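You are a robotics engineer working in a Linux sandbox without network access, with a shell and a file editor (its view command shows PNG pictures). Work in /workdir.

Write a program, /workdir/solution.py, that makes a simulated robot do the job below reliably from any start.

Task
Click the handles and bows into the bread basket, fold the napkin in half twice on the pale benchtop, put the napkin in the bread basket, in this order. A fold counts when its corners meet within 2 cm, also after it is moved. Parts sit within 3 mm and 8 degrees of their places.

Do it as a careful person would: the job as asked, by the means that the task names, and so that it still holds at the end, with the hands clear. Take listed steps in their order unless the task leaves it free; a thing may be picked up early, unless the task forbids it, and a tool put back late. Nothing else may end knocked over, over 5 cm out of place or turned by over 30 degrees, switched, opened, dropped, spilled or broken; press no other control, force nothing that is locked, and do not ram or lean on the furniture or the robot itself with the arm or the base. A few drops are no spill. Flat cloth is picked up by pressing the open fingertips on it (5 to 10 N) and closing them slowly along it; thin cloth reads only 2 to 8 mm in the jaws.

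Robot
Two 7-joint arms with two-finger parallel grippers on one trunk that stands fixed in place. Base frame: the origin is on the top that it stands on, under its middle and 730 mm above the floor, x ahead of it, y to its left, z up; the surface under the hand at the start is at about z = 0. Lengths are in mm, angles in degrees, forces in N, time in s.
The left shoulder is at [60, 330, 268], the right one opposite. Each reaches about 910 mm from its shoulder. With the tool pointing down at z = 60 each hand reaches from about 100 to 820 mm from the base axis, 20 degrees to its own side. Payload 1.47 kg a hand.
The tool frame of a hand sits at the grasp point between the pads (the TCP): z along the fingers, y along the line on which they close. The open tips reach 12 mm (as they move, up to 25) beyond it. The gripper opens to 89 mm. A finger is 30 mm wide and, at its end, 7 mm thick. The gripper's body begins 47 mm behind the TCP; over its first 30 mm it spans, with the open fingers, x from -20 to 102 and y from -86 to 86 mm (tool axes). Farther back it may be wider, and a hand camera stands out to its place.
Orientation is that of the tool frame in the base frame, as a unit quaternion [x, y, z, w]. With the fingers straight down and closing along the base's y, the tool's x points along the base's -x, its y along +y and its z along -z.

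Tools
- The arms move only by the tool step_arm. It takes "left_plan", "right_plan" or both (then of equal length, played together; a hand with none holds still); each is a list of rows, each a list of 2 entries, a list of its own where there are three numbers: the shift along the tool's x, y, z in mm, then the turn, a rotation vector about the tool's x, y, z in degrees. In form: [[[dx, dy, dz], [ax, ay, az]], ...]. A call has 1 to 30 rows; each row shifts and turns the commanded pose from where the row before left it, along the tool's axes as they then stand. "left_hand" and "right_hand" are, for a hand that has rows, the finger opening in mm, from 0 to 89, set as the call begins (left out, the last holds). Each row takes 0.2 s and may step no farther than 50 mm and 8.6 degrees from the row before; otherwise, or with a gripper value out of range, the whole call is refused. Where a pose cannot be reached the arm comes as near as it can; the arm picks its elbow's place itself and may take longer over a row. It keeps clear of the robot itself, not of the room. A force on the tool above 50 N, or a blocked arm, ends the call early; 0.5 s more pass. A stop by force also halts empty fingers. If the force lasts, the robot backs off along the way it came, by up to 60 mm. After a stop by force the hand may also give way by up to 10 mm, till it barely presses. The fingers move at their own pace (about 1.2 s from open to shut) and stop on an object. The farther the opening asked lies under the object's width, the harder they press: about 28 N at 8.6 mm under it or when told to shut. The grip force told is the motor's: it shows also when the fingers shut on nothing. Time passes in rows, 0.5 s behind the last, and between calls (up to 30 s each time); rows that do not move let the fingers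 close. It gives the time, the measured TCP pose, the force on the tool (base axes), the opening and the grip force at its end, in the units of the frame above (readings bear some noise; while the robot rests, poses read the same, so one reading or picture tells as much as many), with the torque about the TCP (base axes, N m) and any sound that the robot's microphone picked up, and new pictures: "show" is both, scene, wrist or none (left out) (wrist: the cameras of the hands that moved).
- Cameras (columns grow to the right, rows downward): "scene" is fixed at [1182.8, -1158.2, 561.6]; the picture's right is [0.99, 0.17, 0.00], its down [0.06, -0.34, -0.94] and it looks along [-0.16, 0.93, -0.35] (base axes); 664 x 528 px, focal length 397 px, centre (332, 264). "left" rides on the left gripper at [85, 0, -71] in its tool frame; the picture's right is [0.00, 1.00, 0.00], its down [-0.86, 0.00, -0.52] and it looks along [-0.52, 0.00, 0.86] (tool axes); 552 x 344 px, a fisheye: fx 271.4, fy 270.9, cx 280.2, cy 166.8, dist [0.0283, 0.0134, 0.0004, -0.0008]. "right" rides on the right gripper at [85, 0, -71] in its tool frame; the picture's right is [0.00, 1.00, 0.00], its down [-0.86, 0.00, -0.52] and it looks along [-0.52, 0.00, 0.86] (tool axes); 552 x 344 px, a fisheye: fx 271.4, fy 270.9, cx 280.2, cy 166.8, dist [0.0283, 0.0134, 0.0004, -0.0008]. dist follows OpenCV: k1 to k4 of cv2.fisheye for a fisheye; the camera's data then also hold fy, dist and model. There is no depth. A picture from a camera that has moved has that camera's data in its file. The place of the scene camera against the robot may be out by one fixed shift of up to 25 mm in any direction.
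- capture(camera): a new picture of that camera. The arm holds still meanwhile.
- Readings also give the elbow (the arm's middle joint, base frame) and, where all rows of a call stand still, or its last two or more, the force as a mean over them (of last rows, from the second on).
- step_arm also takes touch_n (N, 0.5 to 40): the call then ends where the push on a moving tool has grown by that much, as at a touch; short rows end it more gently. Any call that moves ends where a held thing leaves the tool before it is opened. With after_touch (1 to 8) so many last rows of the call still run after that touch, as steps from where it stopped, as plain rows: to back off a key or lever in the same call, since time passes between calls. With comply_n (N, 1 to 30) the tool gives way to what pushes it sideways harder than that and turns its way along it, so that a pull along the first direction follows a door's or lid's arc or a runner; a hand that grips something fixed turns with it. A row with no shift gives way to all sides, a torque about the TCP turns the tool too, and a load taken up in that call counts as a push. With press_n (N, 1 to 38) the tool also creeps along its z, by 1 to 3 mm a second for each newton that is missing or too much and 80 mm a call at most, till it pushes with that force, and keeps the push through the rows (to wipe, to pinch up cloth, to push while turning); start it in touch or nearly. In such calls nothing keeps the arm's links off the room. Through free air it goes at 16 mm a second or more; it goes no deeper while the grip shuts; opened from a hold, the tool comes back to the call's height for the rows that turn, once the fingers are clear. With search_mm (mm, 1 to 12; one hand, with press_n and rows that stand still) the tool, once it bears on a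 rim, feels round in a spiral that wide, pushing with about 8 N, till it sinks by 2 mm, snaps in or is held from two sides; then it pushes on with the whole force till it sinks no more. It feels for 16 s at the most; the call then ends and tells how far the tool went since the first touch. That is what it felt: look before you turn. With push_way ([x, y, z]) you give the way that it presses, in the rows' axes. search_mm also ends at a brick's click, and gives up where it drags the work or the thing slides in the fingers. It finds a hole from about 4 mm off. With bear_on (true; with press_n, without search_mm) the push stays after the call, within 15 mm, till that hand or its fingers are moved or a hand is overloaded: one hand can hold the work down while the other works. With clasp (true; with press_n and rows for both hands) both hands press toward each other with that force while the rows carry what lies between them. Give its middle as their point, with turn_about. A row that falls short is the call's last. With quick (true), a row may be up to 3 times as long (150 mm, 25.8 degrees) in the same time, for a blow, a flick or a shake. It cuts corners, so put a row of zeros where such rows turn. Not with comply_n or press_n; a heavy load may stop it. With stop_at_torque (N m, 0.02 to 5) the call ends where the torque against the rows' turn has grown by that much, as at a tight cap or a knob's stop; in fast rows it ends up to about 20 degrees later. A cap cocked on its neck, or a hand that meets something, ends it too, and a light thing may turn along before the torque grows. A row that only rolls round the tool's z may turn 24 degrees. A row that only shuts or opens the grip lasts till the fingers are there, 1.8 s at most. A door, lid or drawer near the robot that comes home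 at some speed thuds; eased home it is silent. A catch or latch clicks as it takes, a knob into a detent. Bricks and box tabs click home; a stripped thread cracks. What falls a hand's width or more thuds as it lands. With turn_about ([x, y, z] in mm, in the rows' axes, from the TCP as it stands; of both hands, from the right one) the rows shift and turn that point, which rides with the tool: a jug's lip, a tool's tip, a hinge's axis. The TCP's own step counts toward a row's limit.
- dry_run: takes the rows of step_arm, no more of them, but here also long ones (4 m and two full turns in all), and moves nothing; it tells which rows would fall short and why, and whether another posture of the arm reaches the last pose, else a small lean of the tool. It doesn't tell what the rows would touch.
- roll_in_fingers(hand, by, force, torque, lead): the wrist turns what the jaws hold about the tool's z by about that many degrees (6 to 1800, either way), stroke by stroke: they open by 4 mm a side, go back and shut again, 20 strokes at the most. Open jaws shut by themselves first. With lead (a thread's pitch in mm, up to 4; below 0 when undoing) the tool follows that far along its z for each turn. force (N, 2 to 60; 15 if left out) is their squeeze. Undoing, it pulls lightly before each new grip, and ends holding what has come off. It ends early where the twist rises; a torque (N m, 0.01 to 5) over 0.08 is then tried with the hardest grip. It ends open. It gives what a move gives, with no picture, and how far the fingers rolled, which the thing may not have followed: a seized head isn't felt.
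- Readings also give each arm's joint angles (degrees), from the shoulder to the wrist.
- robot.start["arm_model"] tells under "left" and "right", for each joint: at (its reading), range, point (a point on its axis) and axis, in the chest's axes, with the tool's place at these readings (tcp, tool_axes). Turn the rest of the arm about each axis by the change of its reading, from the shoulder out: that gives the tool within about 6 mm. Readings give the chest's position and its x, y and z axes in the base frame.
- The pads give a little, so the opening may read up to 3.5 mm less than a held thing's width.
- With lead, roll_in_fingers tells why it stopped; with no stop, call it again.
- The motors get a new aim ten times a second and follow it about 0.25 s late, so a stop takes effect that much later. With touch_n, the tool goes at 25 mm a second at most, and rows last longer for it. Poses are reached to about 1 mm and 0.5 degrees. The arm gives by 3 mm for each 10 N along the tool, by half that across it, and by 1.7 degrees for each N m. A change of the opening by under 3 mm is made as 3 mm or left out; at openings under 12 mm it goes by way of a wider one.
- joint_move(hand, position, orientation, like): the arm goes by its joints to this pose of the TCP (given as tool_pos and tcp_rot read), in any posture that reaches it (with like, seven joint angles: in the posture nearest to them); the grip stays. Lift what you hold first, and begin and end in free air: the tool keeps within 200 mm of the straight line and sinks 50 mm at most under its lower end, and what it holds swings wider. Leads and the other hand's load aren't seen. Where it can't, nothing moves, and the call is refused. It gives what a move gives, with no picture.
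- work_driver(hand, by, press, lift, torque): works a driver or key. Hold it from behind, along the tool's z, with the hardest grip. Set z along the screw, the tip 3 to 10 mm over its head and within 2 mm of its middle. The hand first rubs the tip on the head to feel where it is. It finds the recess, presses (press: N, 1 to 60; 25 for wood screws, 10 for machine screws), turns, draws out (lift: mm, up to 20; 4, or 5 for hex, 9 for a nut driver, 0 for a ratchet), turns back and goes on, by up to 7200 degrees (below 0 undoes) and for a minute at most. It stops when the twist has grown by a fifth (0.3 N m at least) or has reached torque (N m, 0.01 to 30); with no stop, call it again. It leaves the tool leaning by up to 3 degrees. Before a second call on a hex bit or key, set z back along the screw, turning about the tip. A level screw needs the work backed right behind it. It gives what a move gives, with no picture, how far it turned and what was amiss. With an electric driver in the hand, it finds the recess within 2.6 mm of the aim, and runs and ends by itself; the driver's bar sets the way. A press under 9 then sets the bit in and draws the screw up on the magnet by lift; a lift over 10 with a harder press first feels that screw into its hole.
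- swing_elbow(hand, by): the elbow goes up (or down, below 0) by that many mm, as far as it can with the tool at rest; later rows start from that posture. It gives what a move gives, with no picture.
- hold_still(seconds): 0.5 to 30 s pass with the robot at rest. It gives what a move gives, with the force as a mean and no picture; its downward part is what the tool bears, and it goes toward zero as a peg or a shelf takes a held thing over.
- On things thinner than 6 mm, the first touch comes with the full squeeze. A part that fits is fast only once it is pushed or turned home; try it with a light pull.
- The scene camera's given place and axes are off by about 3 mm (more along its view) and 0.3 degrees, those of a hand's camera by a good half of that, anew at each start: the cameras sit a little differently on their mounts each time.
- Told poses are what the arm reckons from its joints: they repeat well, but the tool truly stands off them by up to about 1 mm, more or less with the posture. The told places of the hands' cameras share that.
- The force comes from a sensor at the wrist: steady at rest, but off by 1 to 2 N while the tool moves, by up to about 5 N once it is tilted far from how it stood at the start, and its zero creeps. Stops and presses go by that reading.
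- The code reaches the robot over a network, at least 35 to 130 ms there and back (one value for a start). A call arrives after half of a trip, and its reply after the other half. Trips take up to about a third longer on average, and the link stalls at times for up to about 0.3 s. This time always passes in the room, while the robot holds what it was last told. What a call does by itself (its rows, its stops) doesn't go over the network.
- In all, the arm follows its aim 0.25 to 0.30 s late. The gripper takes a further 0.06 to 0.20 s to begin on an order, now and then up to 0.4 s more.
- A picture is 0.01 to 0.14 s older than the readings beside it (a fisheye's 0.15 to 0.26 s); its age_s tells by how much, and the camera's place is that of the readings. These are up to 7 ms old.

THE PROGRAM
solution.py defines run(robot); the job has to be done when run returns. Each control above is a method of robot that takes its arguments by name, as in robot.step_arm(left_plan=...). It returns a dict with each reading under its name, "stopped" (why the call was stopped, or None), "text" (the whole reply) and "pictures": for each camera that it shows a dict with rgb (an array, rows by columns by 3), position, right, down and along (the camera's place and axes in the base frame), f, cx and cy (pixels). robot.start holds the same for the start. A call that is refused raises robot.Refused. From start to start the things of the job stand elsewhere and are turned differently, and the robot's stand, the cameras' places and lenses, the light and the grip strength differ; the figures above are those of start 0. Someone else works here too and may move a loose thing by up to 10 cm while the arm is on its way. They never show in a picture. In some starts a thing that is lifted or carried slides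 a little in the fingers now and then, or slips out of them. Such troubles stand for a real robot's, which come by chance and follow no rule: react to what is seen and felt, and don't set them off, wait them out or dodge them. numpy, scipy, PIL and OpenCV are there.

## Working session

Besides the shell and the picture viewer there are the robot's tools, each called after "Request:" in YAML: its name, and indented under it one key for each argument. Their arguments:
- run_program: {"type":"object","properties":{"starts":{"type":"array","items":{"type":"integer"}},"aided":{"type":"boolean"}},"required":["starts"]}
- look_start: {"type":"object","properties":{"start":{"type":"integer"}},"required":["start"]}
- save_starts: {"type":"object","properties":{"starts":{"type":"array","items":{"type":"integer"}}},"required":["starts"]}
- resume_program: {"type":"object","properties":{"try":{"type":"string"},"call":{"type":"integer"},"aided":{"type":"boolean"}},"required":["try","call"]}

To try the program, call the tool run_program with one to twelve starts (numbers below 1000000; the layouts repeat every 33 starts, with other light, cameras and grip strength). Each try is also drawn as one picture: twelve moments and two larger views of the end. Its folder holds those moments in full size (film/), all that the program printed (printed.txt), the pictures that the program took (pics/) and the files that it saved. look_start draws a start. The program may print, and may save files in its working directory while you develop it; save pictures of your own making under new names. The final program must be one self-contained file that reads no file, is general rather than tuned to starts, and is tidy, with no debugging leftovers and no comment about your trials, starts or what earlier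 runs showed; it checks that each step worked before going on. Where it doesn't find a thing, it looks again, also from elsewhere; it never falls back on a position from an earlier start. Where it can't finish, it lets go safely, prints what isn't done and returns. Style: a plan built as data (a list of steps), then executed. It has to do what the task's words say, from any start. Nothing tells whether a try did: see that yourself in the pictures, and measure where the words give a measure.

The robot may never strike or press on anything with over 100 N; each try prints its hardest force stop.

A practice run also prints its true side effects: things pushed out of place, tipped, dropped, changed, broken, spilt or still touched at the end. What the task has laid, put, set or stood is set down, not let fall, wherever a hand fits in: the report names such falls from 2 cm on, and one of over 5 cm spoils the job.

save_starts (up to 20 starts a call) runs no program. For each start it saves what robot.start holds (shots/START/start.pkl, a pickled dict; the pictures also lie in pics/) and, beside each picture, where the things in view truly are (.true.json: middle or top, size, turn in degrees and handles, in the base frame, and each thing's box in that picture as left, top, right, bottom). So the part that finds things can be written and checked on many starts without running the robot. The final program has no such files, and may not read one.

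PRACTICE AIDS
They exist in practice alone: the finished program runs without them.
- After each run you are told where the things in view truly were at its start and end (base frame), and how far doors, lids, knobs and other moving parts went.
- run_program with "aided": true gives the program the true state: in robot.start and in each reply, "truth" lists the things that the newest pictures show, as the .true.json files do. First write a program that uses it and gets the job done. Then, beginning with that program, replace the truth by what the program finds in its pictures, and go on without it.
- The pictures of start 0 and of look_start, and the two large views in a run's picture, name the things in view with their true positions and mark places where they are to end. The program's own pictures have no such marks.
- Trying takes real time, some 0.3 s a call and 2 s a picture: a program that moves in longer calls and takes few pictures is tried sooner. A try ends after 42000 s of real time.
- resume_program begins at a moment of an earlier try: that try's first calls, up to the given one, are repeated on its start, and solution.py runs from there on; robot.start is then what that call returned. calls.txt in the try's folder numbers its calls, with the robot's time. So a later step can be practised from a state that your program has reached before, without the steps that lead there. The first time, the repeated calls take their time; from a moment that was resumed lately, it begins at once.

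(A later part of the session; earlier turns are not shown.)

```bash
cd /workdir && wc -l src/*.py && cat src/m_napkin.py
```

```text
    14 src/a_head.py
   113 src/b_geom.py
   393 src/c_arm.py
   102 src/d_view.py
   163 src/e_napsee.py
    86 src/f_things.py
   137 src/g_bow.py
   226 src/h_scene.py
   418 src/k_parts.py
   421 src/m_napkin.py
    45 src/x_steps.py
     8 src/z_run.py
  2126 total
# ---------------------------------------------------------------- handling the napkin

NARROW_PINCH = 32         # takes the top layer
WIDE_PINCH = 58           # takes all layers
PLEAT = 1.3, 13           # what the jaws read on a pleat, at least and at most
INSET = 16                # of a pinch at a corner: from one hem ...
LIP = 25                  # ... and from the hem that its ridge runs along
HEM_SPAN = 280            # between two hands that hold the ends of a hem
LONGEST_SPAN = 350
# Ways of the hands, as depths from the bench's edge and heights. Drawn over the edge, a hem can't tuck under.
LAYING_OUT = [(130, 300), (70, 380), (-25, 350), (-25, 230), (90, 195), (240, 115), (287, 50)]
FOLDING = [(90, 200), (-25, 195), (-25, 132), (45, 118), (155, 48), (180, 36)]
# Ways along a line, as distances and heights.
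FOLDING_AGAIN = [(-110, 195), (-110, 175), (-60, 150), (0, 110), (70, 52), (100, 38)]
OVER_THE_RIM = [(-160, 215), (-160, 150), (-90, 135), (-10, 105), (35, 55), (52, 40)]
LANDING_GAIN = 6          # by which the upper half comes to reach past the lower one as they bend on to the bench


class OutOfReach(Setback):
    """No way was found to begin a move, and nothing has been touched."""


class Pinch(NamedTuple):
    p: np.ndarray
    ridge: float          # heading of the pleat; it forms best along the weave
    width: float = NARROW_PINCH

    def poses(self):
        return [Pose(at_height(self.p, tip_depth(self.width)), pointing(self.ridge + flip)) for flip in (0, 180)]


class Hold(NamedTuple):
    """How the napkin hangs between both hands."""
    facings: dict         # of the hands' cameras, from the bench's length
    span: float


def tilted(pose, vector):
    """The pose turned about the shut fingertips."""
    tip = pose.to_base([0, 0, tip_depth(0)])
    return Pose(tip + turn(vector) @ (pose.p - tip), turn(vector) @ pose.R)


def drawn_along(line, grip, stops):
    """The poses, at some stops along the x axis of a frame, of a hand that has a pose in that frame."""
    return [line.carrying(grip.shifted([x, 0, 0]).lifted_to(z)) for x, z in stops]


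class NapkinWork:
    """Spreads the napkin, folds it twice and lays it in the basket."""

    def __init__(self, scene):
        self.scene, self.rig = scene, scene.rig
        self.left, self.right = self.rig.arms
        self.cloth = self.hem = None
        self.nose = 0             # the heading in which its last fold lies

    def look(self, distance=420, shifts=in_a_row(-100, 0, 100)):
        """Finds the napkin as it lies now, with a hand that doesn't hold it; gives the views."""
        free = [arm for arm in self.rig.arms if not arm.stays]
        for place in self.scene.places(self.scene.napkin_at):
            with contextlib.suppress(Setback):
                for farther in (0, 40, 90):
                    views = self.rig.look(place, distance + farther, shifts, free)
                    self.cloth = Cloth(views, level(place, self.scene.yaw))
                    self.scene.napkin_at = place = at_height(self.cloth.middle, 0)
                    if self.cloth.whole or len(free) == 1:
                        break
                return views
            if len(free) == 1:
                break
        raise Setback("the napkin is nowhere to be seen")

    # ---- pinching

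    def gather(self, grips, width, to=0):
        """Presses the open fingertips on the cloth, draws them together and eases off."""
        rig = self.rig
        rig.play({arm: [STILL] for arm in grips}, opening=width)
        rig.glide_all({arm: [pose.lifted_to(tip_depth(width) - 8)] for arm, pose in grips.items()}, stride=5, touch_n=4)
        rig.play({arm: [STILL] * 4 for arm in grips}, press_n=7)
        rig.play({arm: [STILL] * 2 for arm in grips}, opening=to, press_n=7)
        rig.glide_all({arm: [pose.lifted_to(arm.pose.p[2] + 9)] for arm, pose in grips.items()})

    def pinch(self, arm, pose, width):
        for wider in (0, 8, 16):
            self.rig.reach(arm, pose.shifted(35 * UP), opening=width + wider)
            self.gather({arm: pose}, width + wider)
            if PLEAT[0] <= arm.opening < PLEAT[1]:
                return
            self.let_go([arm], width, rise=20)
        raise Setback("the fingers did not get hold of the napkin")

    def pinch_both_layers(self, grips):
        """A pleat that is first gathered loosely takes the lower layer up with it."""
        self.gather(grips, 40, to=14)
        self.gather(grips, 44)

    def carry(self, paths, stride=22, **options):
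        stopped = self.rig.glide_all(paths, stride=stride, **options)
        if min(arm.opening for arm in paths) < EMPTY:
            raise Setback("the napkin has left the fingers")
        if stopped and "touch_n" not in options:
            raise Setback(f"the napkin could not be carried: {stopped}")

    def let_go(self, arms, opening=34, rise=70):
        for _ in range(3):
            self.rig.play({arm: [STILL] * 2 for arm in arms}, opening=opening)
            if min(arm.opening for arm in arms) > opening - 6:
                break
            self.rig.glide_all({arm: [arm.pose.shifted(8 * UP)] for arm in arms})
        self.rig.glide_all({arm: [arm.pose.shifted(-rise * arm.pose.R[:, 2])] for arm in arms}, stride=20)
        for arm in arms:
            arm.stays = False

    def holding(self):
        return [arm for arm in self.rig.arms if EMPTY < arm.opening < 15]

    def put_down(self):
        """Lays whatever hangs from the fingers on the bench and lets go."""
        area = self.scene.area
        self.left.stays = self.right.stays = False
        holding = self.holding()
        middle = np.mean([arm.pose.p for arm in holding or self.rig.arms], 0)
        if holding and (middle[2] > 140 or area.to_own(middle)[1] < 20):
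            self.scene.napkin_at = area.to_base([0, 160, 0])
            shift = at_height(area.to_base([0, 240, 0]) - middle, 0) @ np.outer(area.R[:, 1], area.R[:, 1])
            self.rig.glide_all({arm: [arm.pose.lifted_to(max(middle[2], 240)), arm.pose.shifted(shift / 2).lifted_to(220),
                                      arm.pose.shifted(shift).lifted_to(60)] for arm in self.rig.arms if not arm.parked}, stride=22)
        if holding:
            self.let_go(holding)

    def fits(self, poses, opening):
        return all(room(pose, opening, self.rig.boxes) > 5 for pose in poses)

    # ---- with one hand

    def take_single(self, pinches, route):
        """Takes the napkin at the handiest of some pinches, given with their costs; route yields ways on, with theirs."""
        def ways(pinch):
            for arm, pose in itertools.product(self.rig.arms, pinch.poses()):
                if self.fits([pose], pinch.width) and np.isfinite(arm.strain(pose)):
                    yield from cheapest((cost + arm.strain(pose.lifted_to(LOW_TRAVEL_Z), pose, *onward), (arm, pinch, pose, onward))
                                        for cost, onward in route(arm, pose) if self.fits(between(pose, *onward), 30))[:1]

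        for _, (arm, pinch, pose, onward) in best_first(pinches, ways):
            if self.rig.try_travel(arm, pose, *onward):
                self.pinch(arm, pose, pinch.width)
                return arm, onward
        raise OutOfReach("no hand can take the napkin where it lies")

    def draw_out(self, ends):
        """Draws the napkin by its nearest end to where both hands get at it; gives the hand that holds it."""
        area = self.scene.area

        def route(arm, pose):
            for (cost, aside), twist in itertools.product(enumerate((125, 70)), (0, 45, -45)):
                end = Pose(area.to_base([aside * arm.side, 50, 50]), turn([0, 0, twist]) @ pose.R)
                yield 2 * cost + abs(twist) / 45, [pose.lifted_to(65), end]

        arm, onward = self.take_single([(area.to_own(end.p)[1] / 25, end.pinch(self.cloth.middle)) for end in ends], route)
        self.carry({arm: onward})
        self.scene.napkin_at = onward[1].p + 150 * unit(onward[0].p - onward[1].p)
        return arm

    # ---- with both hands

    def track(self, arm, facing, span, stops):
        """A hand's poses through some depths and heights over the work area, leant to and fro as eases the arm."""
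        area, poses = self.scene.area, []
        for depth, z in stops:
            pose = area.carrying(Pose(np.array([arm.side * span / 2, depth, z]), pointing(facing)))
            leant = {lean: tilted(pose, lean * area.R[:, 0]) for lean in (range(-45, 46, 15) if z > 40 else [0])}
            pose = next(best_first([(2 + (lean / 28) ** 2, lean) for lean in leant],
                                   lambda lean: [(min(arm.strain(leant[lean]), 1e3) - 2, leant[lean])]))[1]
            while not self.fits([pose], 36):
                pose = pose.shifted(8 * UP)
            poses.append(pose)
        return poses

    def abreast(self, hold, stops):
        return {arm: self.track(arm, hold.facings[arm], hold.span, stops) for arm in self.rig.arms}

    def ways_abreast(self, grips, stops, wrings):
        """Yields the costs, paths and holds with which both hands can go from some grips through some stops."""
        arms = self.rig.arms
        left, right = (grips[arm][0].p for arm in arms)
        twist, span, middle = wrap(self.scene.yaw - heading(left - right)), apart(left, right), (left + right) / 2
        centre, halfway = at_height((middle + self.scene.area.to_base([0, stops[0][0], 0])) / 2, 0), turn([0, 0, twist / 2])

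        def ways(option):
            arm, pose, wring = option
            facing = 90 * round(wrap(heading(-pose.R[:, 0]) + twist - self.scene.yaw) / 90) + wring
            path = [pose, pose.lifted_to(LOW_TRAVEL_Z), Pose(centre + halfway @ at_height(pose.p - middle, 200), halfway @ pose.R),
                    *self.track(arm, facing, span, stops[:1]), *self.track(arm, facing, max(span, 260), stops[1:])]
            return [(arm.strain(*path), (abs(wring) / 20, path, facing))]

        options = [[(abs(wring) / 20, (arm, pose, wring)) for pose in grips[arm] for wring in wrings
                    if self.fits([pose], NARROW_PINCH) and np.isfinite(arm.strain(pose))] for arm in arms]
        if abs(twist) < 135 and all(options):
            for pair in itertools.product(*(itertools.islice(best_first(some, ways), 2) for some in options)):
                costs, paths, facings = zip(*(found for _, found in pair))
                yield sum(costs) + self.rig.strain(dict(zip(arms, paths))), dict(zip(arms, paths)), Hold(dict(zip(arms, facings)), span)

    def take_pair(self, choices, stops, wrings=(0,)):
        """Takes the napkin with both hands and lifts it. Each choice gives a cost and the pinches of the hands that are free."""
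        rig = self.rig

        def ways(pinches):
            self.left.stays = self.right.stays = False
            grips = {arm: pinches[arm].poses() if arm in pinches else [arm.pose] for arm in rig.arms}
            return [(cost, (paths, hold, pinches)) for cost, paths, hold in self.ways_abreast(grips, stops, wrings) if cost < 30]

        for _, (paths, hold, pinches) in itertools.islice(best_first(choices, ways), 6):
            self.left.stays, self.right.stays = self.left not in pinches, self.right not in pinches
            order = sorted(pinches, key=lambda arm: arm.parked)
            for arm in order:
                grip = paths[arm][0]
                if not any(rig.try_travel(arm, grip.shifted(aside * arm.side * way(self.scene.yaw)).lifted_to(110), grip,
                                          onward=paths[arm]) for aside in (0, 70, 140)):
                    break
                self.pinch(arm, grip, pinches[arm].width)
                arm.stays = True
            else:
                self.left.stays = self.right.stays = False
                self.carry({arm: path[1:4] for arm, path in paths.items()}, stride=20)
                return hold
            if arm is not order[0]:
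                raise Setback("the second hand does not get at the napkin")
        raise OutOfReach("the two hands do not get at the napkin")

    def hang(self, choices):
        """Hangs the napkin taut between both hands and draws it onto the bench."""
        hold = self.take_pair(choices, LAYING_OUT, wrings=(0, 90, -90))
        self.carry(self.abreast(hold._replace(span=LONGEST_SPAN), LAYING_OUT[:1]), stride=5, touch_n=4)
        self.carry(self.abreast(hold._replace(span=apart(self.left.pose.p, self.right.pose.p) - 6), LAYING_OUT[1:]))
        self.scene.napkin_at = self.scene.area.to_base([0, 170, 0])

    # ---- steps

    def spread(self):
        """Hangs the napkin from corner after corner, till its front half lies flat.

        Whatever it hangs from, a corner comes to lie free at the far end. One hand keeps its hold while the other takes that."""
        self.scene.forget_heap()
        keeper, spent = None, []
        for _ in range(10):
            corners = agreeing(self.look(), self.cloth.plan.frame)
            hems = list(straight_hems(self.cloth, corners))
            if keeper and hems:
                self.put_down()
                keeper = None
            self.hem = next((hem for hem in hems if lies_flat(self.cloth, hem, self.scene.yaw)), None)
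            if self.hem:
                return
            ends = loose_ends(self.cloth, corners, self.scene.area)
            try:
                if keeper:
                    self.hang([(cost, {self.rig.other(keeper): pinch}) for cost, pinch in next_pinches(ends, keeper.pose.p, spent)])
                else:
                    self.hang([(cost, dict(zip(self.rig.arms, pair))) for cost, pair in pinch_pairs(ends, hems)])
                older = keeper or max(self.rig.arms, key=lambda arm: arm.opening)
                keeper, spent = self.rig.other(older), [older.pose.p]
                self.let_go([older], 45)
            except OutOfReach:
                self.put_down()
                keeper, spent = None if keeper else self.draw_out(ends), []
            if keeper:
                keeper.stays = True

    def check_spread(self):
        if not self.hem:
            raise Setback("the napkin would not open out")

    def fold_once(self):
        """Lifts the napkin by the ends of its centre line, so that the halves fall together, and lays it on its side."""
        ends = [self.cloth.centre_line_end(*corners) for corners in (self.hem, self.hem[::-1])]
        pinches = [Pinch(p, heading(ends[0] - ends[1])) for p in ends]
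        hold = self.take_pair([(0, dict(zip(self.rig.arms, pinches)))], FOLDING)
        self.lay(self.abreast(hold, FOLDING), 3)
        self.scene.napkin_at = self.scene.area.to_base([0, 115, 0])

    def ways_across(self, middle, span):
        """Yields the ways in which both hands can lift the strip by a line across it and lay it down lengthwise."""
        def ways(option):
            sense, ahead, twist, shift = option
            paths, line = {}, ahead.carrying(level([shift, 0, 0], twist))
            for arm in self.rig.arms:
                grip = Pose(np.array([-LANDING_GAIN / 2, sense * arm.side * span / 2, tip_depth(40)]), pointing(-90 * sense * arm.side))
                pose = ahead.carrying(grip)
                paths[arm] = [pose.shifted(100 * arm.side * middle.R[:, 0] + 20 * pose.R[:, 0]).lifted_to(LOW_TRAVEL_Z),
                              pose.lifted_to(85), pose, pose.lifted_to(195), *drawn_along(line, grip, FOLDING_AGAIN)]
            return [(self.rig.strain(paths), (paths, line))] if all(self.fits(path, 36) for path in paths.values()) else []

        options = itertools.product((1, -1), (middle, turned(middle, [0, 0, 180])), (0, 25, -25), (0, 45, -45))
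        return best_first([(abs(option[2]) / 20 + abs(option[3]) / 50, option) for option in options], ways)

    def fold_again(self):
        """The same across the middle of the strip."""
        rig = self.rig
        strip, size = self.cloth.rectangle(self.scene.yaw)
        hems, crease = (self.cloth.halfway(strip.to_base([0, side * (size[1] / 2 - 25), 0]), heading(strip.R[:, 0])) for side in (-1, 1))
        middle = level(at_height((hems + crease) / 2, 0), heading(crease - hems) - 90)
        for _, (paths, line) in itertools.islice(self.ways_across(middle, size[1] - 23), 4):
            first, second = sorted(paths, key=lambda arm: middle.to_own(paths[arm][2].p)[1])
            if rig.try_travel(first, paths[first][0], onward=paths[first]):
                rig.reach(first, paths[first][0])
                rig.swing_to(second, *paths[second])
                if rig.can_glide(paths):
                    break
        else:
            raise OutOfReach("the two hands do not get at the strip")
        rig.glide_all({arm: [path[1], path[2].lifted_to(45)] for arm, path in paths.items()}, opening=40)
        self.pinch_both_layers({arm: path[2] for arm, path in paths.items()})
        self.lay({arm: path[3:] for arm, path in paths.items()}, 3)
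        rig.glide_all({arm: [arm.pose.shifted(70 * arm.side * middle.R[:, 0]).lifted_to(LOW_TRAVEL_Z)] for arm in paths})
        self.scene.napkin_at, self.nose = line.to_base([40, 0, 0]), heading(line.R[:, 0])

    def put_in_basket(self):
        """Takes the folded napkin by its last fold and draws it into the basket over the front rim."""
        self.scene.find_basket()
        self.look(330, in_a_row(-60, 60))
        square, size = self.cloth.rectangle(self.nose)
        line = self.scene.basket.carrying(level([0, 0, 0], 90))
        pinch = Pinch(square.to_base([size[0] / 2 - 27, 0, 0]), heading(square.R[:, 1]), WIDE_PINCH)

        def route(arm, pose):
            grip = Pose(np.zeros(3), square.R.T @ pose.R)
            yield 0, [pose.lifted_to(190), *drawn_along(line, grip.shifted(-15 * grip.R[:, 0]), OVER_THE_RIM)]

        arm, onward = self.take_single([(0, pinch)], route)
        self.lay({arm: onward}, 3)
        self.scene.napkin_at = line.p

    def lay(self, paths, pause):
        """Carries the hanging napkin along some paths, lets it come to rest after some of their poses, and lets go."""
        self.carry({arm: path[:pause] for arm, path in paths.items()}, stride=15)
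        self.rig.play({arm: [STILL] * 3 for arm in paths})
        self.carry({arm: path[pause:] for arm, path in paths.items()}, stride=15)
        self.let_go(list(paths))

    def check_shape(self, length, width):
        """Makes sure that the napkin lies as a full rectangle of this size."""
        self.look(330, in_a_row(-60, 60))
        _, size = self.cloth.rectangle(self.scene.yaw)
        if np.abs(size - 6 - [length, width]).max() > 15 or self.cloth.area < 0.9 * size.prod():
            raise Setback(f"the napkin measures {size.round()} and is not folded square")

    def check_strip(self):
        self.check_shape(NAPKIN, NAPKIN / 2)

    def check_square(self):
        self.check_shape(NAPKIN / 2, NAPKIN / 2)

    def check_in_basket(self):
        self.scene.find_basket()
        self.check_square()
        if self.scene.basket_gap(self.cloth.outline).max() > -10:
            raise Setback("the napkin is not well inside the basket")


# ---------------------------------------------------------------- choosing where to take the napkin

class End(NamedTuple):
    """A corner of the napkin, or a tip of its outline that may hide one."""
    p: np.ndarray
    doubt: float
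    corner: Corner = None
    tip_pinch: Pinch = None

    def pinch(self, toward):
        """At a corner, the pinch has its ridge along the hem that leads toward a place."""
        if self.corner is None:
            return self.tip_pinch
        side = 1 if wrap(heading(toward - self.p) - self.corner.inward) > 0 else -1
        along, inward = self.corner.inward + 45 * side, self.corner.inward - 45 * side
        return Pinch(self.p + INSET * way(along) + LIP * way(inward), along)


def loose_ends(cloth, corners, area):
    ends = [End(corner.p, 100 * max(0, 0.975 - corner.score), corner) for corner in corners[:4]]
    ends += [End(p, 9, None, cloth.pinch_near(p)) for p in cloth.tips() if all(apart(p, end.p) > 50 for end in ends)]
    return [end for end in ends if area.to_own(end.pinch(cloth.middle).p)[1] > 15]


def pinch_pairs(ends, hems):
    """Yields pairs of pinches with their costs: best at neighbouring corners with a straight hem between them."""
    corners = [end for end in ends if end.corner]
    for a, b in itertools.permutations(corners if len(corners) > 1 else ends, 2):
        straight = any(a.corner is one and b.corner is other or a.corner is other and b.corner is one for one, other in hems)
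        neighbours = a.corner and b.corner and a.corner.parity != b.corner.parity
        if apart(a.p, b.p) > 150:
            yield a.doubt + b.doubt + (0 if straight else 5 if neighbours else 10), (a.pinch(b.p), b.pinch(a.p))


def next_pinches(ends, held, spent):
    """Yields pinches with their costs: best a hem's length from the hand that holds on, and far from where the other let go."""
    for end in ends:
        far = min(apart(end.p, p) for p in [held] + spent)
        if far > 80 and apart(end.p, held) > 160:
            yield end.doubt + max(0, HEM_SPAN - far) / 15, end.pinch(held)


def straight_hems(cloth, corners):
    """The left and the right corner, as seen from the bulk of the cloth, of each hem that lies straight."""
    for left, right in itertools.permutations(corners, 2):
        along = heading(left.p - right.p)
        if (left.parity != right.parity and abs(apart(left.p, right.p) - NAPKIN) < 20 and min(left.score, right.score) > 0.93
                and max(abs(wrap(left.inward - along - 135)), abs(wrap(right.inward - along - 45))) < 20
                and apart(np.linspace(left.p, right.p, 20)[:, None], cloth.outline).min(1).max() < 25):
            yield left, right


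def lies_flat(cloth, hem, yaw):
    """Whether a hem runs along a heading, with a good half of the napkin flat and whole behind it."""
    left, right = (corner.p for corner in hem)
    frame, half = level((left + right) / 2, heading(left - right)), apart(left, right) / 2
    rim = frame.to_base([(side * half, depth, 0) for side in (1, -1) for depth in range(0, 220, 20)] + [(x, 0, 0) for x in range(-120, 121, 40)])
    return (abs(wrap(heading(left - right) - yaw)) < 25 and cloth.area > 0.8 * NAPKIN ** 2
            and apart(rim[:, None], cloth.outline).min(1).max() < 18)
```

```bash
cd /workdir && cat src/a_head.py src/b_geom.py src/c_arm.py
```

```text
"""Clicks the handles and bows into the bread basket, folds the napkin twice and lays it in.

Lengths are in mm, angles in degrees, forces in N; places are in the robot's base frame.
"""
import contextlib
import functools
import itertools
from typing import Callable, NamedTuple

import cv2
import numpy as np
from scipy import cluster, ndimage, optimize
from scipy.spatial.transform import Rotation

# ---------------------------------------------------------------- geometry

UP = np.array([0.0, 0.0, 1.0])


class Setback(Exception):
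    """A try at a step went wrong; the step may be tried again."""


def unit(v):
    v = np.asarray(v, float)
    return v / (np.linalg.norm(v, axis=-1, keepdims=True) + 1e-12)


def norm(v):
    return np.linalg.norm(v, axis=-1)


def way(yaw):
    """The level unit vector of a heading."""
    return np.array([np.cos(np.radians(yaw)), np.sin(np.radians(yaw)), 0.0])


def heading(v):
    return float(np.degrees(np.arctan2(v[1], v[0])))


def wrap(angle, period=360.0):
    return (angle + period / 2) % period - period / 2


def at_height(p, z):
    return np.array([p[0], p[1], z], float)


def apart(a, b):
    """The level distance between points."""
    return norm(np.asarray(a)[..., :2] - np.asarray(b)[..., :2])


def turn(vector):
    """The matrix of a rotation vector in degrees."""
    return cv2.Rodrigues(np.radians(np.asarray(vector, float)))[0]


def turn_of(matrix):
    return Rotation.from_matrix(matrix).as_rotvec(degrees=True)


def bending(one, other):
    """The least turn that takes one direction to another."""
    return Rotation.align_vectors([other], [one])[0].as_matrix()


def pointing(yaw, lean=0.0):
    """Tool axes with the fingers down, the camera looking toward yaw and the tips leaning that way."""
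    return turn([0, 0, yaw]) @ turn([0, 180 - lean, 0])


class Pose(NamedTuple):
    p: np.ndarray
    R: np.ndarray

    def shifted(self, by):
        return Pose(self.p + by, self.R)

    def lifted_to(self, z):
        return Pose(at_height(self.p, z), self.R)

    def to_base(self, points):
        return self.p + np.asarray(points, float) @ self.R.T

    def to_own(self, points):
        return (np.asarray(points, float) - self.p) @ self.R

    def carrying(self, other):
        """The pose, in the base frame, of what has the pose other in this frame."""
        return Pose(self.to_base(other.p), self.R @ other.R)

    def inverse(self):
        return Pose(-self.p @ self.R, self.R.T)


def level(p, yaw):
    return Pose(np.asarray(p, float), turn([0, 0, yaw]))


def turned(pose, vector):
    """The pose turned about its own axes."""
    return Pose(pose.p, pose.R @ turn(vector))


def tilt(vector):
    """The angle between a unit vector and the upright."""
    return float(np.degrees(np.arccos(np.clip(vector[2], -1, 1))))


def cheapest(options):
    """Options, given with their costs, in the order of these; without those of endless cost."""
    return sorted((option for option in options if np.isfinite(option[0])), key=lambda option: option[0])


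def best_first(rough, refine):
    """Yields what refine makes of rough options, with the costs, cheapest first, refining no more than is needed."""
    rough, ready = cheapest(rough), []
    while rough or ready:
        if rough and (not ready or rough[0][0] + 2 < ready[0][0]):
            cost, option = rough.pop(0)
            ready = cheapest(ready + [(cost + more, refined) for more, refined in refine(option)])
        else:
            yield ready.pop(0)


# ---------------------------------------------------------------- arms

STILL = [[0, 0, 0], [0, 0, 0]]
WIDE = 89                 # the full opening
EMPTY = 0.6               # jaws that read less hold nothing
WRIST = 247               # from the TCP back to the wrist's last bend
TRAVEL_Z = 190            # height of the TCP above which nothing on the bench is in the way
LOW_TRAVEL_Z = 150        # the same where the arm can't get that high
BENCH_DEPTH = 800
WALL_GAP = 90             # what joints keep from the wall behind the bench
CLUTTER = 560, 360        # the depth from which, and the height up to which, they keep off what stands along that wall
SIGHT = 18                # how far the middle of a hand's clear view leans from the fingers' way
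PARK_YAW = {"left": -15, "right": 200}      # from the bench's length
POST = np.array([[0, 0, 30, 55], [0, 0, 100, 55]] + [[-0.27 * z, 0, 100 + z, 45] for z in range(75, 500, 75)])
HAND = np.array([[0, 0, -110, 42], [0, 45, -65, 25], [0, -45, -65, 25], [78, 0, -80, 38], [0, 0, 0, 25]])


def between(*poses):
    """The poses with others put in between, so that no step is long."""
    steps = [poses[0]]
    for a, b in zip(poses, poses[1:]):
        spin = turn_of(a.R.T @ b.R)
        count = int(max(norm(b.p - a.p) / 130, norm(spin) / 50)) + 1
        steps += [Pose(a.p + (b.p - a.p) * i / count, a.R @ turn(spin * i / count)) for i in range(1, count)] + [b]
    return steps


def gap(balls, others):
    """The least room between two sets of balls, given as rows of x, y, z and radius."""
    return (norm(balls[:, None, :3] - others[:, :3]) - balls[:, None, 3] - others[:, 3]).min()


def cylinder(radius, *heights):
    return np.array([radius * way(angle) + z * UP for angle in range(0, 360, 30) for z in heights])


def in_a_row(*shifts):
    return [(shift, 0) for shift in shifts]


def tip_depth(opening):
    """How far the fingertips reach beyond the TCP."""
    return float(np.interp(opening, [0, 15, 30, 45, 55, 70, 89], [24.6, 25.4, 25, 23.7, 22.1, 18.9, 12.6]))


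@functools.cache
def hand_points(opening):
    """Points on the hand's outside in the tool frame, from the fingertips back to the wrist."""
    half, tip = opening / 2, tip_depth(opening)
    edge = [(15, half, tip), (15, half + 7.5, tip), (15, half + 7.5, tip - 8), (15, half + 8, tip - 16), (15, half + 9, tip - 26),
            (15, half + 12, tip - 37), (15, half + 19, tip - 46), (15, half + 28, tip - 58),
            (20, 56 + opening / 3, -47), (20, 25, -47), (20, 56 + opening / 3, -80)]
    fingers = [(x * a, y * b, z) for x, y, z in edge for a in (-1, -0.5, 0, 0.5, 1) for b in (-1, 1)]
    camera = [(x, y, z) for x in (45, 60, 75, 90, 102) for y in (-22, 0, 22) for z in (-47, -90)]
    return np.vstack([fingers, camera, cylinder(42, -100, -125, -150, -175, -200)])


class Box(NamedTuple):
    pose: Pose
    half: tuple

    def distance(self, points):
        beyond = np.abs(self.pose.to_own(points)) - self.half
        return norm(np.maximum(beyond, 0)) + np.minimum(beyond.max(-1), 0)


def room(pose, opening, boxes):
    """How far the hand keeps from some boxes."""
    points = pose.to_base(hand_points(opening))
    return min((box.distance(points).min() for box in boxes if apart(box.pose.p, pose.p) < 400), default=np.inf)


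class Arm:
    """The readings and the kinematics of one arm."""

    def __init__(self, rig, name, model, chest):
        self.rig, self.name, self.side = rig, name, 1 if name == "left" else -1
        self.parked = self.stays = False      # stays: it holds something where it is while the other arm works
        self.hang = 0                         # how far what it holds reaches below the fingertips
        self.mount = level([0, 0, 0], 0)      # where its camera truly sits, in the camera's told frame
        self.rest, self.limits = np.radians(model["at"]), np.radians(model["range"])
        self.points, self.axes = chest.to_base(model["point"]), unit(model["axis"]) @ chest.R.T
        self.tool = chest.carrying(Pose(model["tcp"], Rotation.from_matrix(np.transpose(model["tool_axes"])).as_matrix()))
        self.base, self.sense = at_height(self.points[0], 0), np.sign(self.axes[0, 2])

    def read(self, what):
        return self.rig.reply[f"{self.name}_{what}"]

    @property
    def pose(self):
        return Pose(np.array(self.read("tool_pos")), Rotation.from_quat(self.read("tcp_rot")).as_matrix())

    @property
    def opening(self):
        return self.read("opening")

    @property
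    def joints(self):
        return np.radians(self.read("joint angles"))

    @property
    def force(self):
        return np.array(self.rig.reply.get(f"{self.name}_mean force") or self.read("ft_force"))

    def chain(self, q):
        """The tool's pose and the joints' points and axes at these joint angles (radians)."""
        R, t, points, axes = np.eye(3), np.zeros(3), np.empty((7, 3)), np.empty((7, 3))
        for i, vector in enumerate(self.axes * (q - self.rest)[:, None]):
            points[i], axes[i] = R @ self.points[i] + t, R @ self.axes[i]
            R = R @ cv2.Rodrigues(vector)[0]
            t = points[i] - R @ self.points[i]
        return Pose(t, R).carrying(self.tool), points, axes

    def balls(self, q):
        """Balls that stand for the arm, from its foot to its hand."""
        tool, points, _ = self.chain(q)
        shoulder, elbow, wrist = points[1], points[3], points[4]
        centres = [self.base + 40 * UP, self.base + 150 * UP, shoulder, (shoulder + elbow) / 2, elbow,
                   (2 * elbow + wrist) / 3, (elbow + 2 * wrist) / 3, wrist, points[6], *tool.to_base(HAND[:, :3])]
        return np.c_[centres, [78, 78, 100, 125, 110, 55, 55, 55, 55, *HAND[:, 3]]]

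    def solve(self, pose, q):
        """The joint angles that lead from q to a pose; None where it is out of reach that way."""
        low, high = self.limits[:, 0] + 0.1, self.limits[:, 1] - 0.1
        low[3] = 0.72
        for _ in range(20):
            tool, points, axes = self.chain(q)
            error = np.r_[pose.p - tool.p, 200 * cv2.Rodrigues(pose.R @ tool.R.T)[0].ravel()]
            if np.abs(error).max() < 1:
                return q
            ease = np.array([1, 1, 0.3, 1, 1, 1, 1])
            for _ in range(2):
                J = np.vstack([np.cross(axes, tool.p - points).T, 200 * axes.T]) * ease
                step = ease * (J.T @ np.linalg.solve(J @ J.T + 100 * np.eye(6), error))
                ease = ease * ~((q <= low) & (step < 0) | (q >= high) & (step > 0))
            q = np.clip(q + step / max(1, np.abs(step).max() / 0.6), low, high)
        return None

    def seeds(self, pose):
        """Rough postures for a pose, elbow up: the wrist as usual and, close by, turned over."""
        wrist = pose.p - WRIST * pose.R[:, 2] - self.base
        roll = heading(wrist) - heading(pose.R[:, 1]) - 90
        yield np.radians([self.sense * heading(wrist), 5, 0, 105, 0, 65, self.sense * wrap(roll)])
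        for side in (1, -1) if norm(wrist[:2]) < 300 else ():
            yield np.radians([self.sense * heading(wrist), -20, 0, 150, 160 * side, -50,
                              self.sense * wrap(roll + 180) + 15 * side])

    def posture(self, *poses):
        """The strain of going through these poses in the easiest posture, and the joint angles at each."""
        best = np.inf, None
        for q in self.seeds(poses[0]):
            path, stops, least = [], [], 50
            for pose in between(*poses):
                q = self.solve(pose, q)
                least = min(least, -np.inf if q is None else self.rig.leeway(self, q))
                if least < 0:
                    break
                path.append(q)
                stops += [q] * any(pose is given for given in poses)
            else:
                _, lift, swivel, elbow, twist, wrist, roll = np.degrees(path).T
                strain = ((np.minimum(0, lift + 45) / 15) ** 2 + (swivel / 50) ** 2 + ((elbow - 100) / 52) ** 4 + (twist / 100) ** 2
                          + (np.maximum(0, 35 - abs(wrist)) / 15) ** 2 + (roll / 135) ** 4).max() + ((50 - least) / 13) ** 2
                if strain < best[0]:
                    best = strain, stops
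        return best

    def strain(self, *poses):
        return self.posture(*poses)[0]

    def above(self, *poses):
        """The pose in free air from which the hand comes down to these poses."""
        overs = [poses[0].lifted_to(max(poses[0].p[2], z)) for z in (TRAVEL_Z + self.hang, TRAVEL_Z, LOW_TRAVEL_Z)]
        return next((over for over in overs if np.isfinite(self.strain(over, *poses))), overs[-1])

    def easiest(self, p, yaw):
        """The pose at a place with the tips leant outward or inward as far as eases the arm."""
        across = np.cross(unit(at_height(p, 0) - self.base), UP)
        poses = {lean: Pose(p, turn(lean * across) @ pointing(yaw)) for lean in (0, 14, 28, 42, -14, -28)}
        return poses[min(poses, key=lambda lean: self.strain(poses[lean]) + (lean / 25) ** 2)]


class Rig:
    """Moves the two arms and keeps the newest readings."""

    def __init__(self, robot):
        self.robot, self.reply, self.bench = robot, robot.start, None
        self.boxes, self.snapped = [], False      # what stands on the bench; whether a click has been heard
        self.looks, self.vain_looks = [], []      # the targets and headings of this try's looks, and of those of failed tries
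        self.losses = []                          # the places under the hands when things left them, the latest first
        chest = Pose(np.array(robot.start["chest position"]), np.transpose(robot.start["chest axes"]))
        self.arms = [Arm(self, name, robot.start["arm_model"][name], chest) for name in ("left", "right")]

    def other(self, arm):
        return self.arms[1 - self.arms.index(arm)]

    def call(self, control, **args):
        try:
            self.reply = getattr(self.robot, control)(**args)
        except self.robot.Refused as refusal:
            raise Setback(f"{control} was refused: {refusal}") from None
        self.snapped |= "heard: snap" in self.reply["text"]
        if "left the tool" in str(self.reply["stopped"]):
            self.losses[:0] = [at_height(arm.pose.p, 0) for arm in self.arms if not arm.parked]
        return self.reply

    def leeway(self, arm, q):
        """How far a posture keeps from the other arm's foot; below zero also where it would touch anything else."""
        balls = arm.balls(q)
        _, depth, z = self.bench.to_own(balls[4:, :3]).T
        if depth.max() > BENCH_DEPTH - WALL_GAP or ((depth > CLUTTER[0]) & (z < CLUTTER[1])).any():
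            return -1
        low = balls[4:9][balls[4:9, 2] - balls[4:9, 3] < 110]
        if len(low) and min([(low[:, 2] - low[:, 3]).min()] + [(box.distance(low[:, :3]) - low[:, 3]).min() for box in self.boxes]) < 15:
            return -1
        other = self.other(arm)
        if other.stays and gap(balls[2:], other.balls(other.joints)[2:]) < 10:
            return -1
        if gap(balls[4:], POST) < 0 or gap(balls[7:], balls[:3]) < -10:
            return -1
        return gap(balls[4:], balls[:3] + np.r_[other.base - arm.base, 0])

    def strain(self, paths):
        """The strain of taking one arm or both along their poses, in step."""
        total, shapes = 0, []
        for arm, poses in paths.items():
            strain, stops = arm.posture(*poses)
            if stops is None:
                return np.inf
            total += strain
            shapes.append([arm.balls(q) for q in stops])
        least = min(map(gap, *shapes)) if len(shapes) == 2 else np.inf
        return total + (max(0, 25 - least) / 15) ** 2 if least > -5 else np.inf

    def rows(self, paths, stride, swing):
        """The rows that take each arm along its poses, all arms in step."""
        plans = {arm: [] for arm in paths}
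        now = {arm: arm.pose for arm in paths}
        for goals in zip(*paths.values()):
            legs = {arm: (goal.p - now[arm].p, turn_of(now[arm].R.T @ goal.R)) for arm, goal in zip(paths, goals)}
            count = max(int(max(norm(shift) / stride, norm(spin) / swing)) + 1 for shift, spin in legs.values())
            for (arm, (shift, spin)), goal in zip(legs.items(), goals):
                for i in range(count):
                    own = shift @ now[arm].R @ turn(spin * i / count)
                    plans[arm].append([(own / count).tolist(), (spin / count).tolist()])
                now[arm] = goal
        return plans

    def play(self, plans, opening=None, **options):
        """Runs rows; tells why they were stopped, if they were."""
        for first in range(0, max(map(len, plans.values())), 30):
            args = {f"{arm.name}_plan": rows[first:first + 30] for arm, rows in plans.items()}
            if opening is not None:
                args.update({f"{arm.name}_hand": float(opening) for arm in plans})
            for arm in plans:
                arm.parked = False
            if self.call("step_arm", **args, **options)["stopped"]:
                break
        return self.reply["stopped"]

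    def glide_all(self, paths, stride=35, swing=8, **options):
        plans = self.rows(paths, stride, swing)
        return self.play({arm: rows + [STILL] for arm, rows in plans.items()}, **options)

    def glide(self, arm, *poses, **options):
        return self.glide_all({arm: poses}, **options)

    def reach(self, arm, *poses, **options):
        """Glides through free air and makes sure that the tool arrives."""
        stopped = self.glide(arm, *poses, **options)
        if not stopped and norm(arm.pose.p - poses[-1].p) > 1.2:
            stopped = self.glide(arm, poses[-1])
        if stopped or norm(arm.pose.p - poses[-1].p) > 5:
            raise Setback(f"the {arm.name} hand did not get to its place: {stopped or 'out of reach'}")

    def wait(self, arm, rows=1, **options):
        return self.play({arm: [STILL] * rows}, **options)

    def can_glide(self, paths):
        plans = self.rows(paths, 4000, 360)
        text = self.robot.dry_run(**{f"{arm.name}_plan": rows for arm, rows in plans.items()})["text"]
        return "fall short" not in text

    def rise(self, arm):
        """Takes the hand straight up, clear of all that stands on the bench."""
        if arm.pose.p[2] < LOW_TRAVEL_Z - 5:
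            self.glide(arm, arm.above(arm.pose))

    def swing_to(self, arm, pose, *onward):
        """Goes by the joints to a pose in free air, in a posture that suits the onward poses too."""
        stops = arm.posture(pose, *onward)[1]
        if stops is None:
            raise Setback(f"the {arm.name} hand can't reach {pose.p.round()}")
        self.rise(arm)
        arm.parked = False
        if arm.opening > EMPTY and arm.read("gripper_force") > 5:
            self.swing_in(arm, stops[0])
        for _ in range(8):
            if self.swing(arm, pose, stops[0]) or not any(self.swing(arm, arm.chain(q)[0], q) for q in self.stopovers(arm, stops[0])):
                break
        if norm(arm.pose.p - pose.p) > 10:
            raise Setback(f"the {arm.name} arm finds no way to {pose.p.round()}")

    def swing(self, arm, pose, q):
        """One move by the joints; tells whether the way was free and the robot took it on."""
        other = self.other(arm)
        if min(gap(arm.balls(step)[2:], other.balls(other.joints)[2:]) for step in np.linspace(arm.joints, q, 12)[1:]) < -10:
            return False
        try:
            self.call("joint_move", hand=arm.name, position=pose.p.tolist(),
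                      orientation=Rotation.from_matrix(pose.R).as_quat().tolist(), like=np.degrees(q).tolist())
        except Setback:
            return False
        if self.reply["stopped"]:
            raise Setback(f"the {arm.name} arm was held up: {self.reply['stopped']}")
        return True

    def swing_in(self, arm, goal):
        """Goes part of the way to a goal inside the arc that leads there, so that nothing is carried along the bench's edge."""
        q = min(np.linspace(arm.joints, goal, 9)[2:-2], key=lambda q: self.bench.to_own(arm.chain(q)[0].p)[1])
        tool = arm.chain(q)[0]
        for short in np.array([220, 180, 140]) - self.bench.to_own(tool.p)[1]:
            pose = tool.shifted(short * self.bench.R[:, 1])
            stop = arm.solve(pose, q) if short > 40 and apart(tool.p, arm.pose.p) > 60 else None
            if stop is not None and self.leeway(arm, stop) > 20 and self.swing(arm, pose, stop):
                return

    def stopovers(self, arm, goal):
        """Yields postures, safe to go to, in which some of the joints have turned toward a goal."""
        other = self.other(arm)
        for joints, share in itertools.product(([5], [4, 6], [0, 1, 2, 3], range(7)), (1, 0.5)):
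            change = share * (goal - arm.joints) * np.isin(range(7), joints)
            if np.abs(change).max() > 0.2 and all(
                    self.leeway(arm, q) > 0 and arm.chain(q)[0].p[2] > LOW_TRAVEL_Z - 10
                    and gap(arm.balls(q)[2:], other.balls(other.joints)[2:]) > 0 for q in arm.joints + np.linspace(0, change, 9)[1:]):
                yield arm.joints + change

    def park(self, arm):
        """Swings the arm out along the bench, away from the work."""
        if not arm.parked and not arm.stays:
            yaw = heading(self.bench.R[:, 0]) + PARK_YAW[arm.name]
            self.swing_to(arm, Pose(arm.base + 590 * way(yaw) + 280 * UP, pointing(yaw + 180)))
            arm.parked = True

    def travel(self, arm, *poses):
        """Brings the hand over the first of some poses, at a height where it touches nothing."""
        self.park(self.other(arm))
        self.swing_to(arm, arm.above(*poses), *poses)

    def try_travel(self, arm, *poses, onward=()):
        """Travels, if the arm can and then also gets through the poses; tells whether it did."""
        try:
            self.park(self.other(arm))
            stays, self.other(arm).stays = self.other(arm).stays, False
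            try:
                self.swing_to(arm, arm.above(*poses), *poses, *onward)
            finally:
                self.other(arm).stays = stays
        except Setback:
            return False
        return self.can_glide({arm: poses})

    def begin_try(self, again):
        """After a setback, things are looked at from other sides than before."""
        self.looks, self.vain_looks = [], (self.vain_looks + self.looks) * again

    def see(self, arm):
        return View(self.robot.capture(camera=arm.name)["pictures"][arm.name], arm.opening, arm.mount)

    def look(self, target, distance, shifts=((0, 0),), arms=None, yaws=range(0, 360, 30)):
        """Views of a target from the easiest pose, with the camera shifted sideways and ahead by each of some amounts."""
        options = []
        for arm, yaw, slant in itertools.product(arms or self.arms, yaws, (0, 15, 30, 45)):
            R = pointing(yaw, slant - SIGHT)
            eye = target + distance * (np.cos(np.radians(slant)) * UP - np.sin(np.radians(slant)) * way(yaw))
            poses = [Pose(eye - R @ CAMERA.p + aside * R[:, 1] + ahead * way(yaw), R) for aside, ahead in shifts]
            if min(room(pose, 0, self.boxes) for pose in poses) < 20:
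                continue
            moving = 0.3 * (arm.parked and not self.other(arm).parked) + norm(turn_of(arm.pose.R.T @ R)) / 600
            stale = sum(apart(p, target) < 40 and abs(wrap(yaw - tried)) < 50 for p, tried in self.vain_looks)
            options.append((arm.strain(*poses) + (slant / 22) ** 2 + moving + 3 * stale, arm, yaw, poses))
        for _, arm, yaw, poses in cheapest(options)[:6]:
            with contextlib.suppress(Setback):
                self.travel(arm, *poses)
                self.looks.append((target, yaw))
                views = []
                for pose in poses:
                    self.reach(arm, pose, opening=0)
                    views.append(self.see(arm))
                return views
        raise Setback(f"no hand can look at {target.round()}")
```

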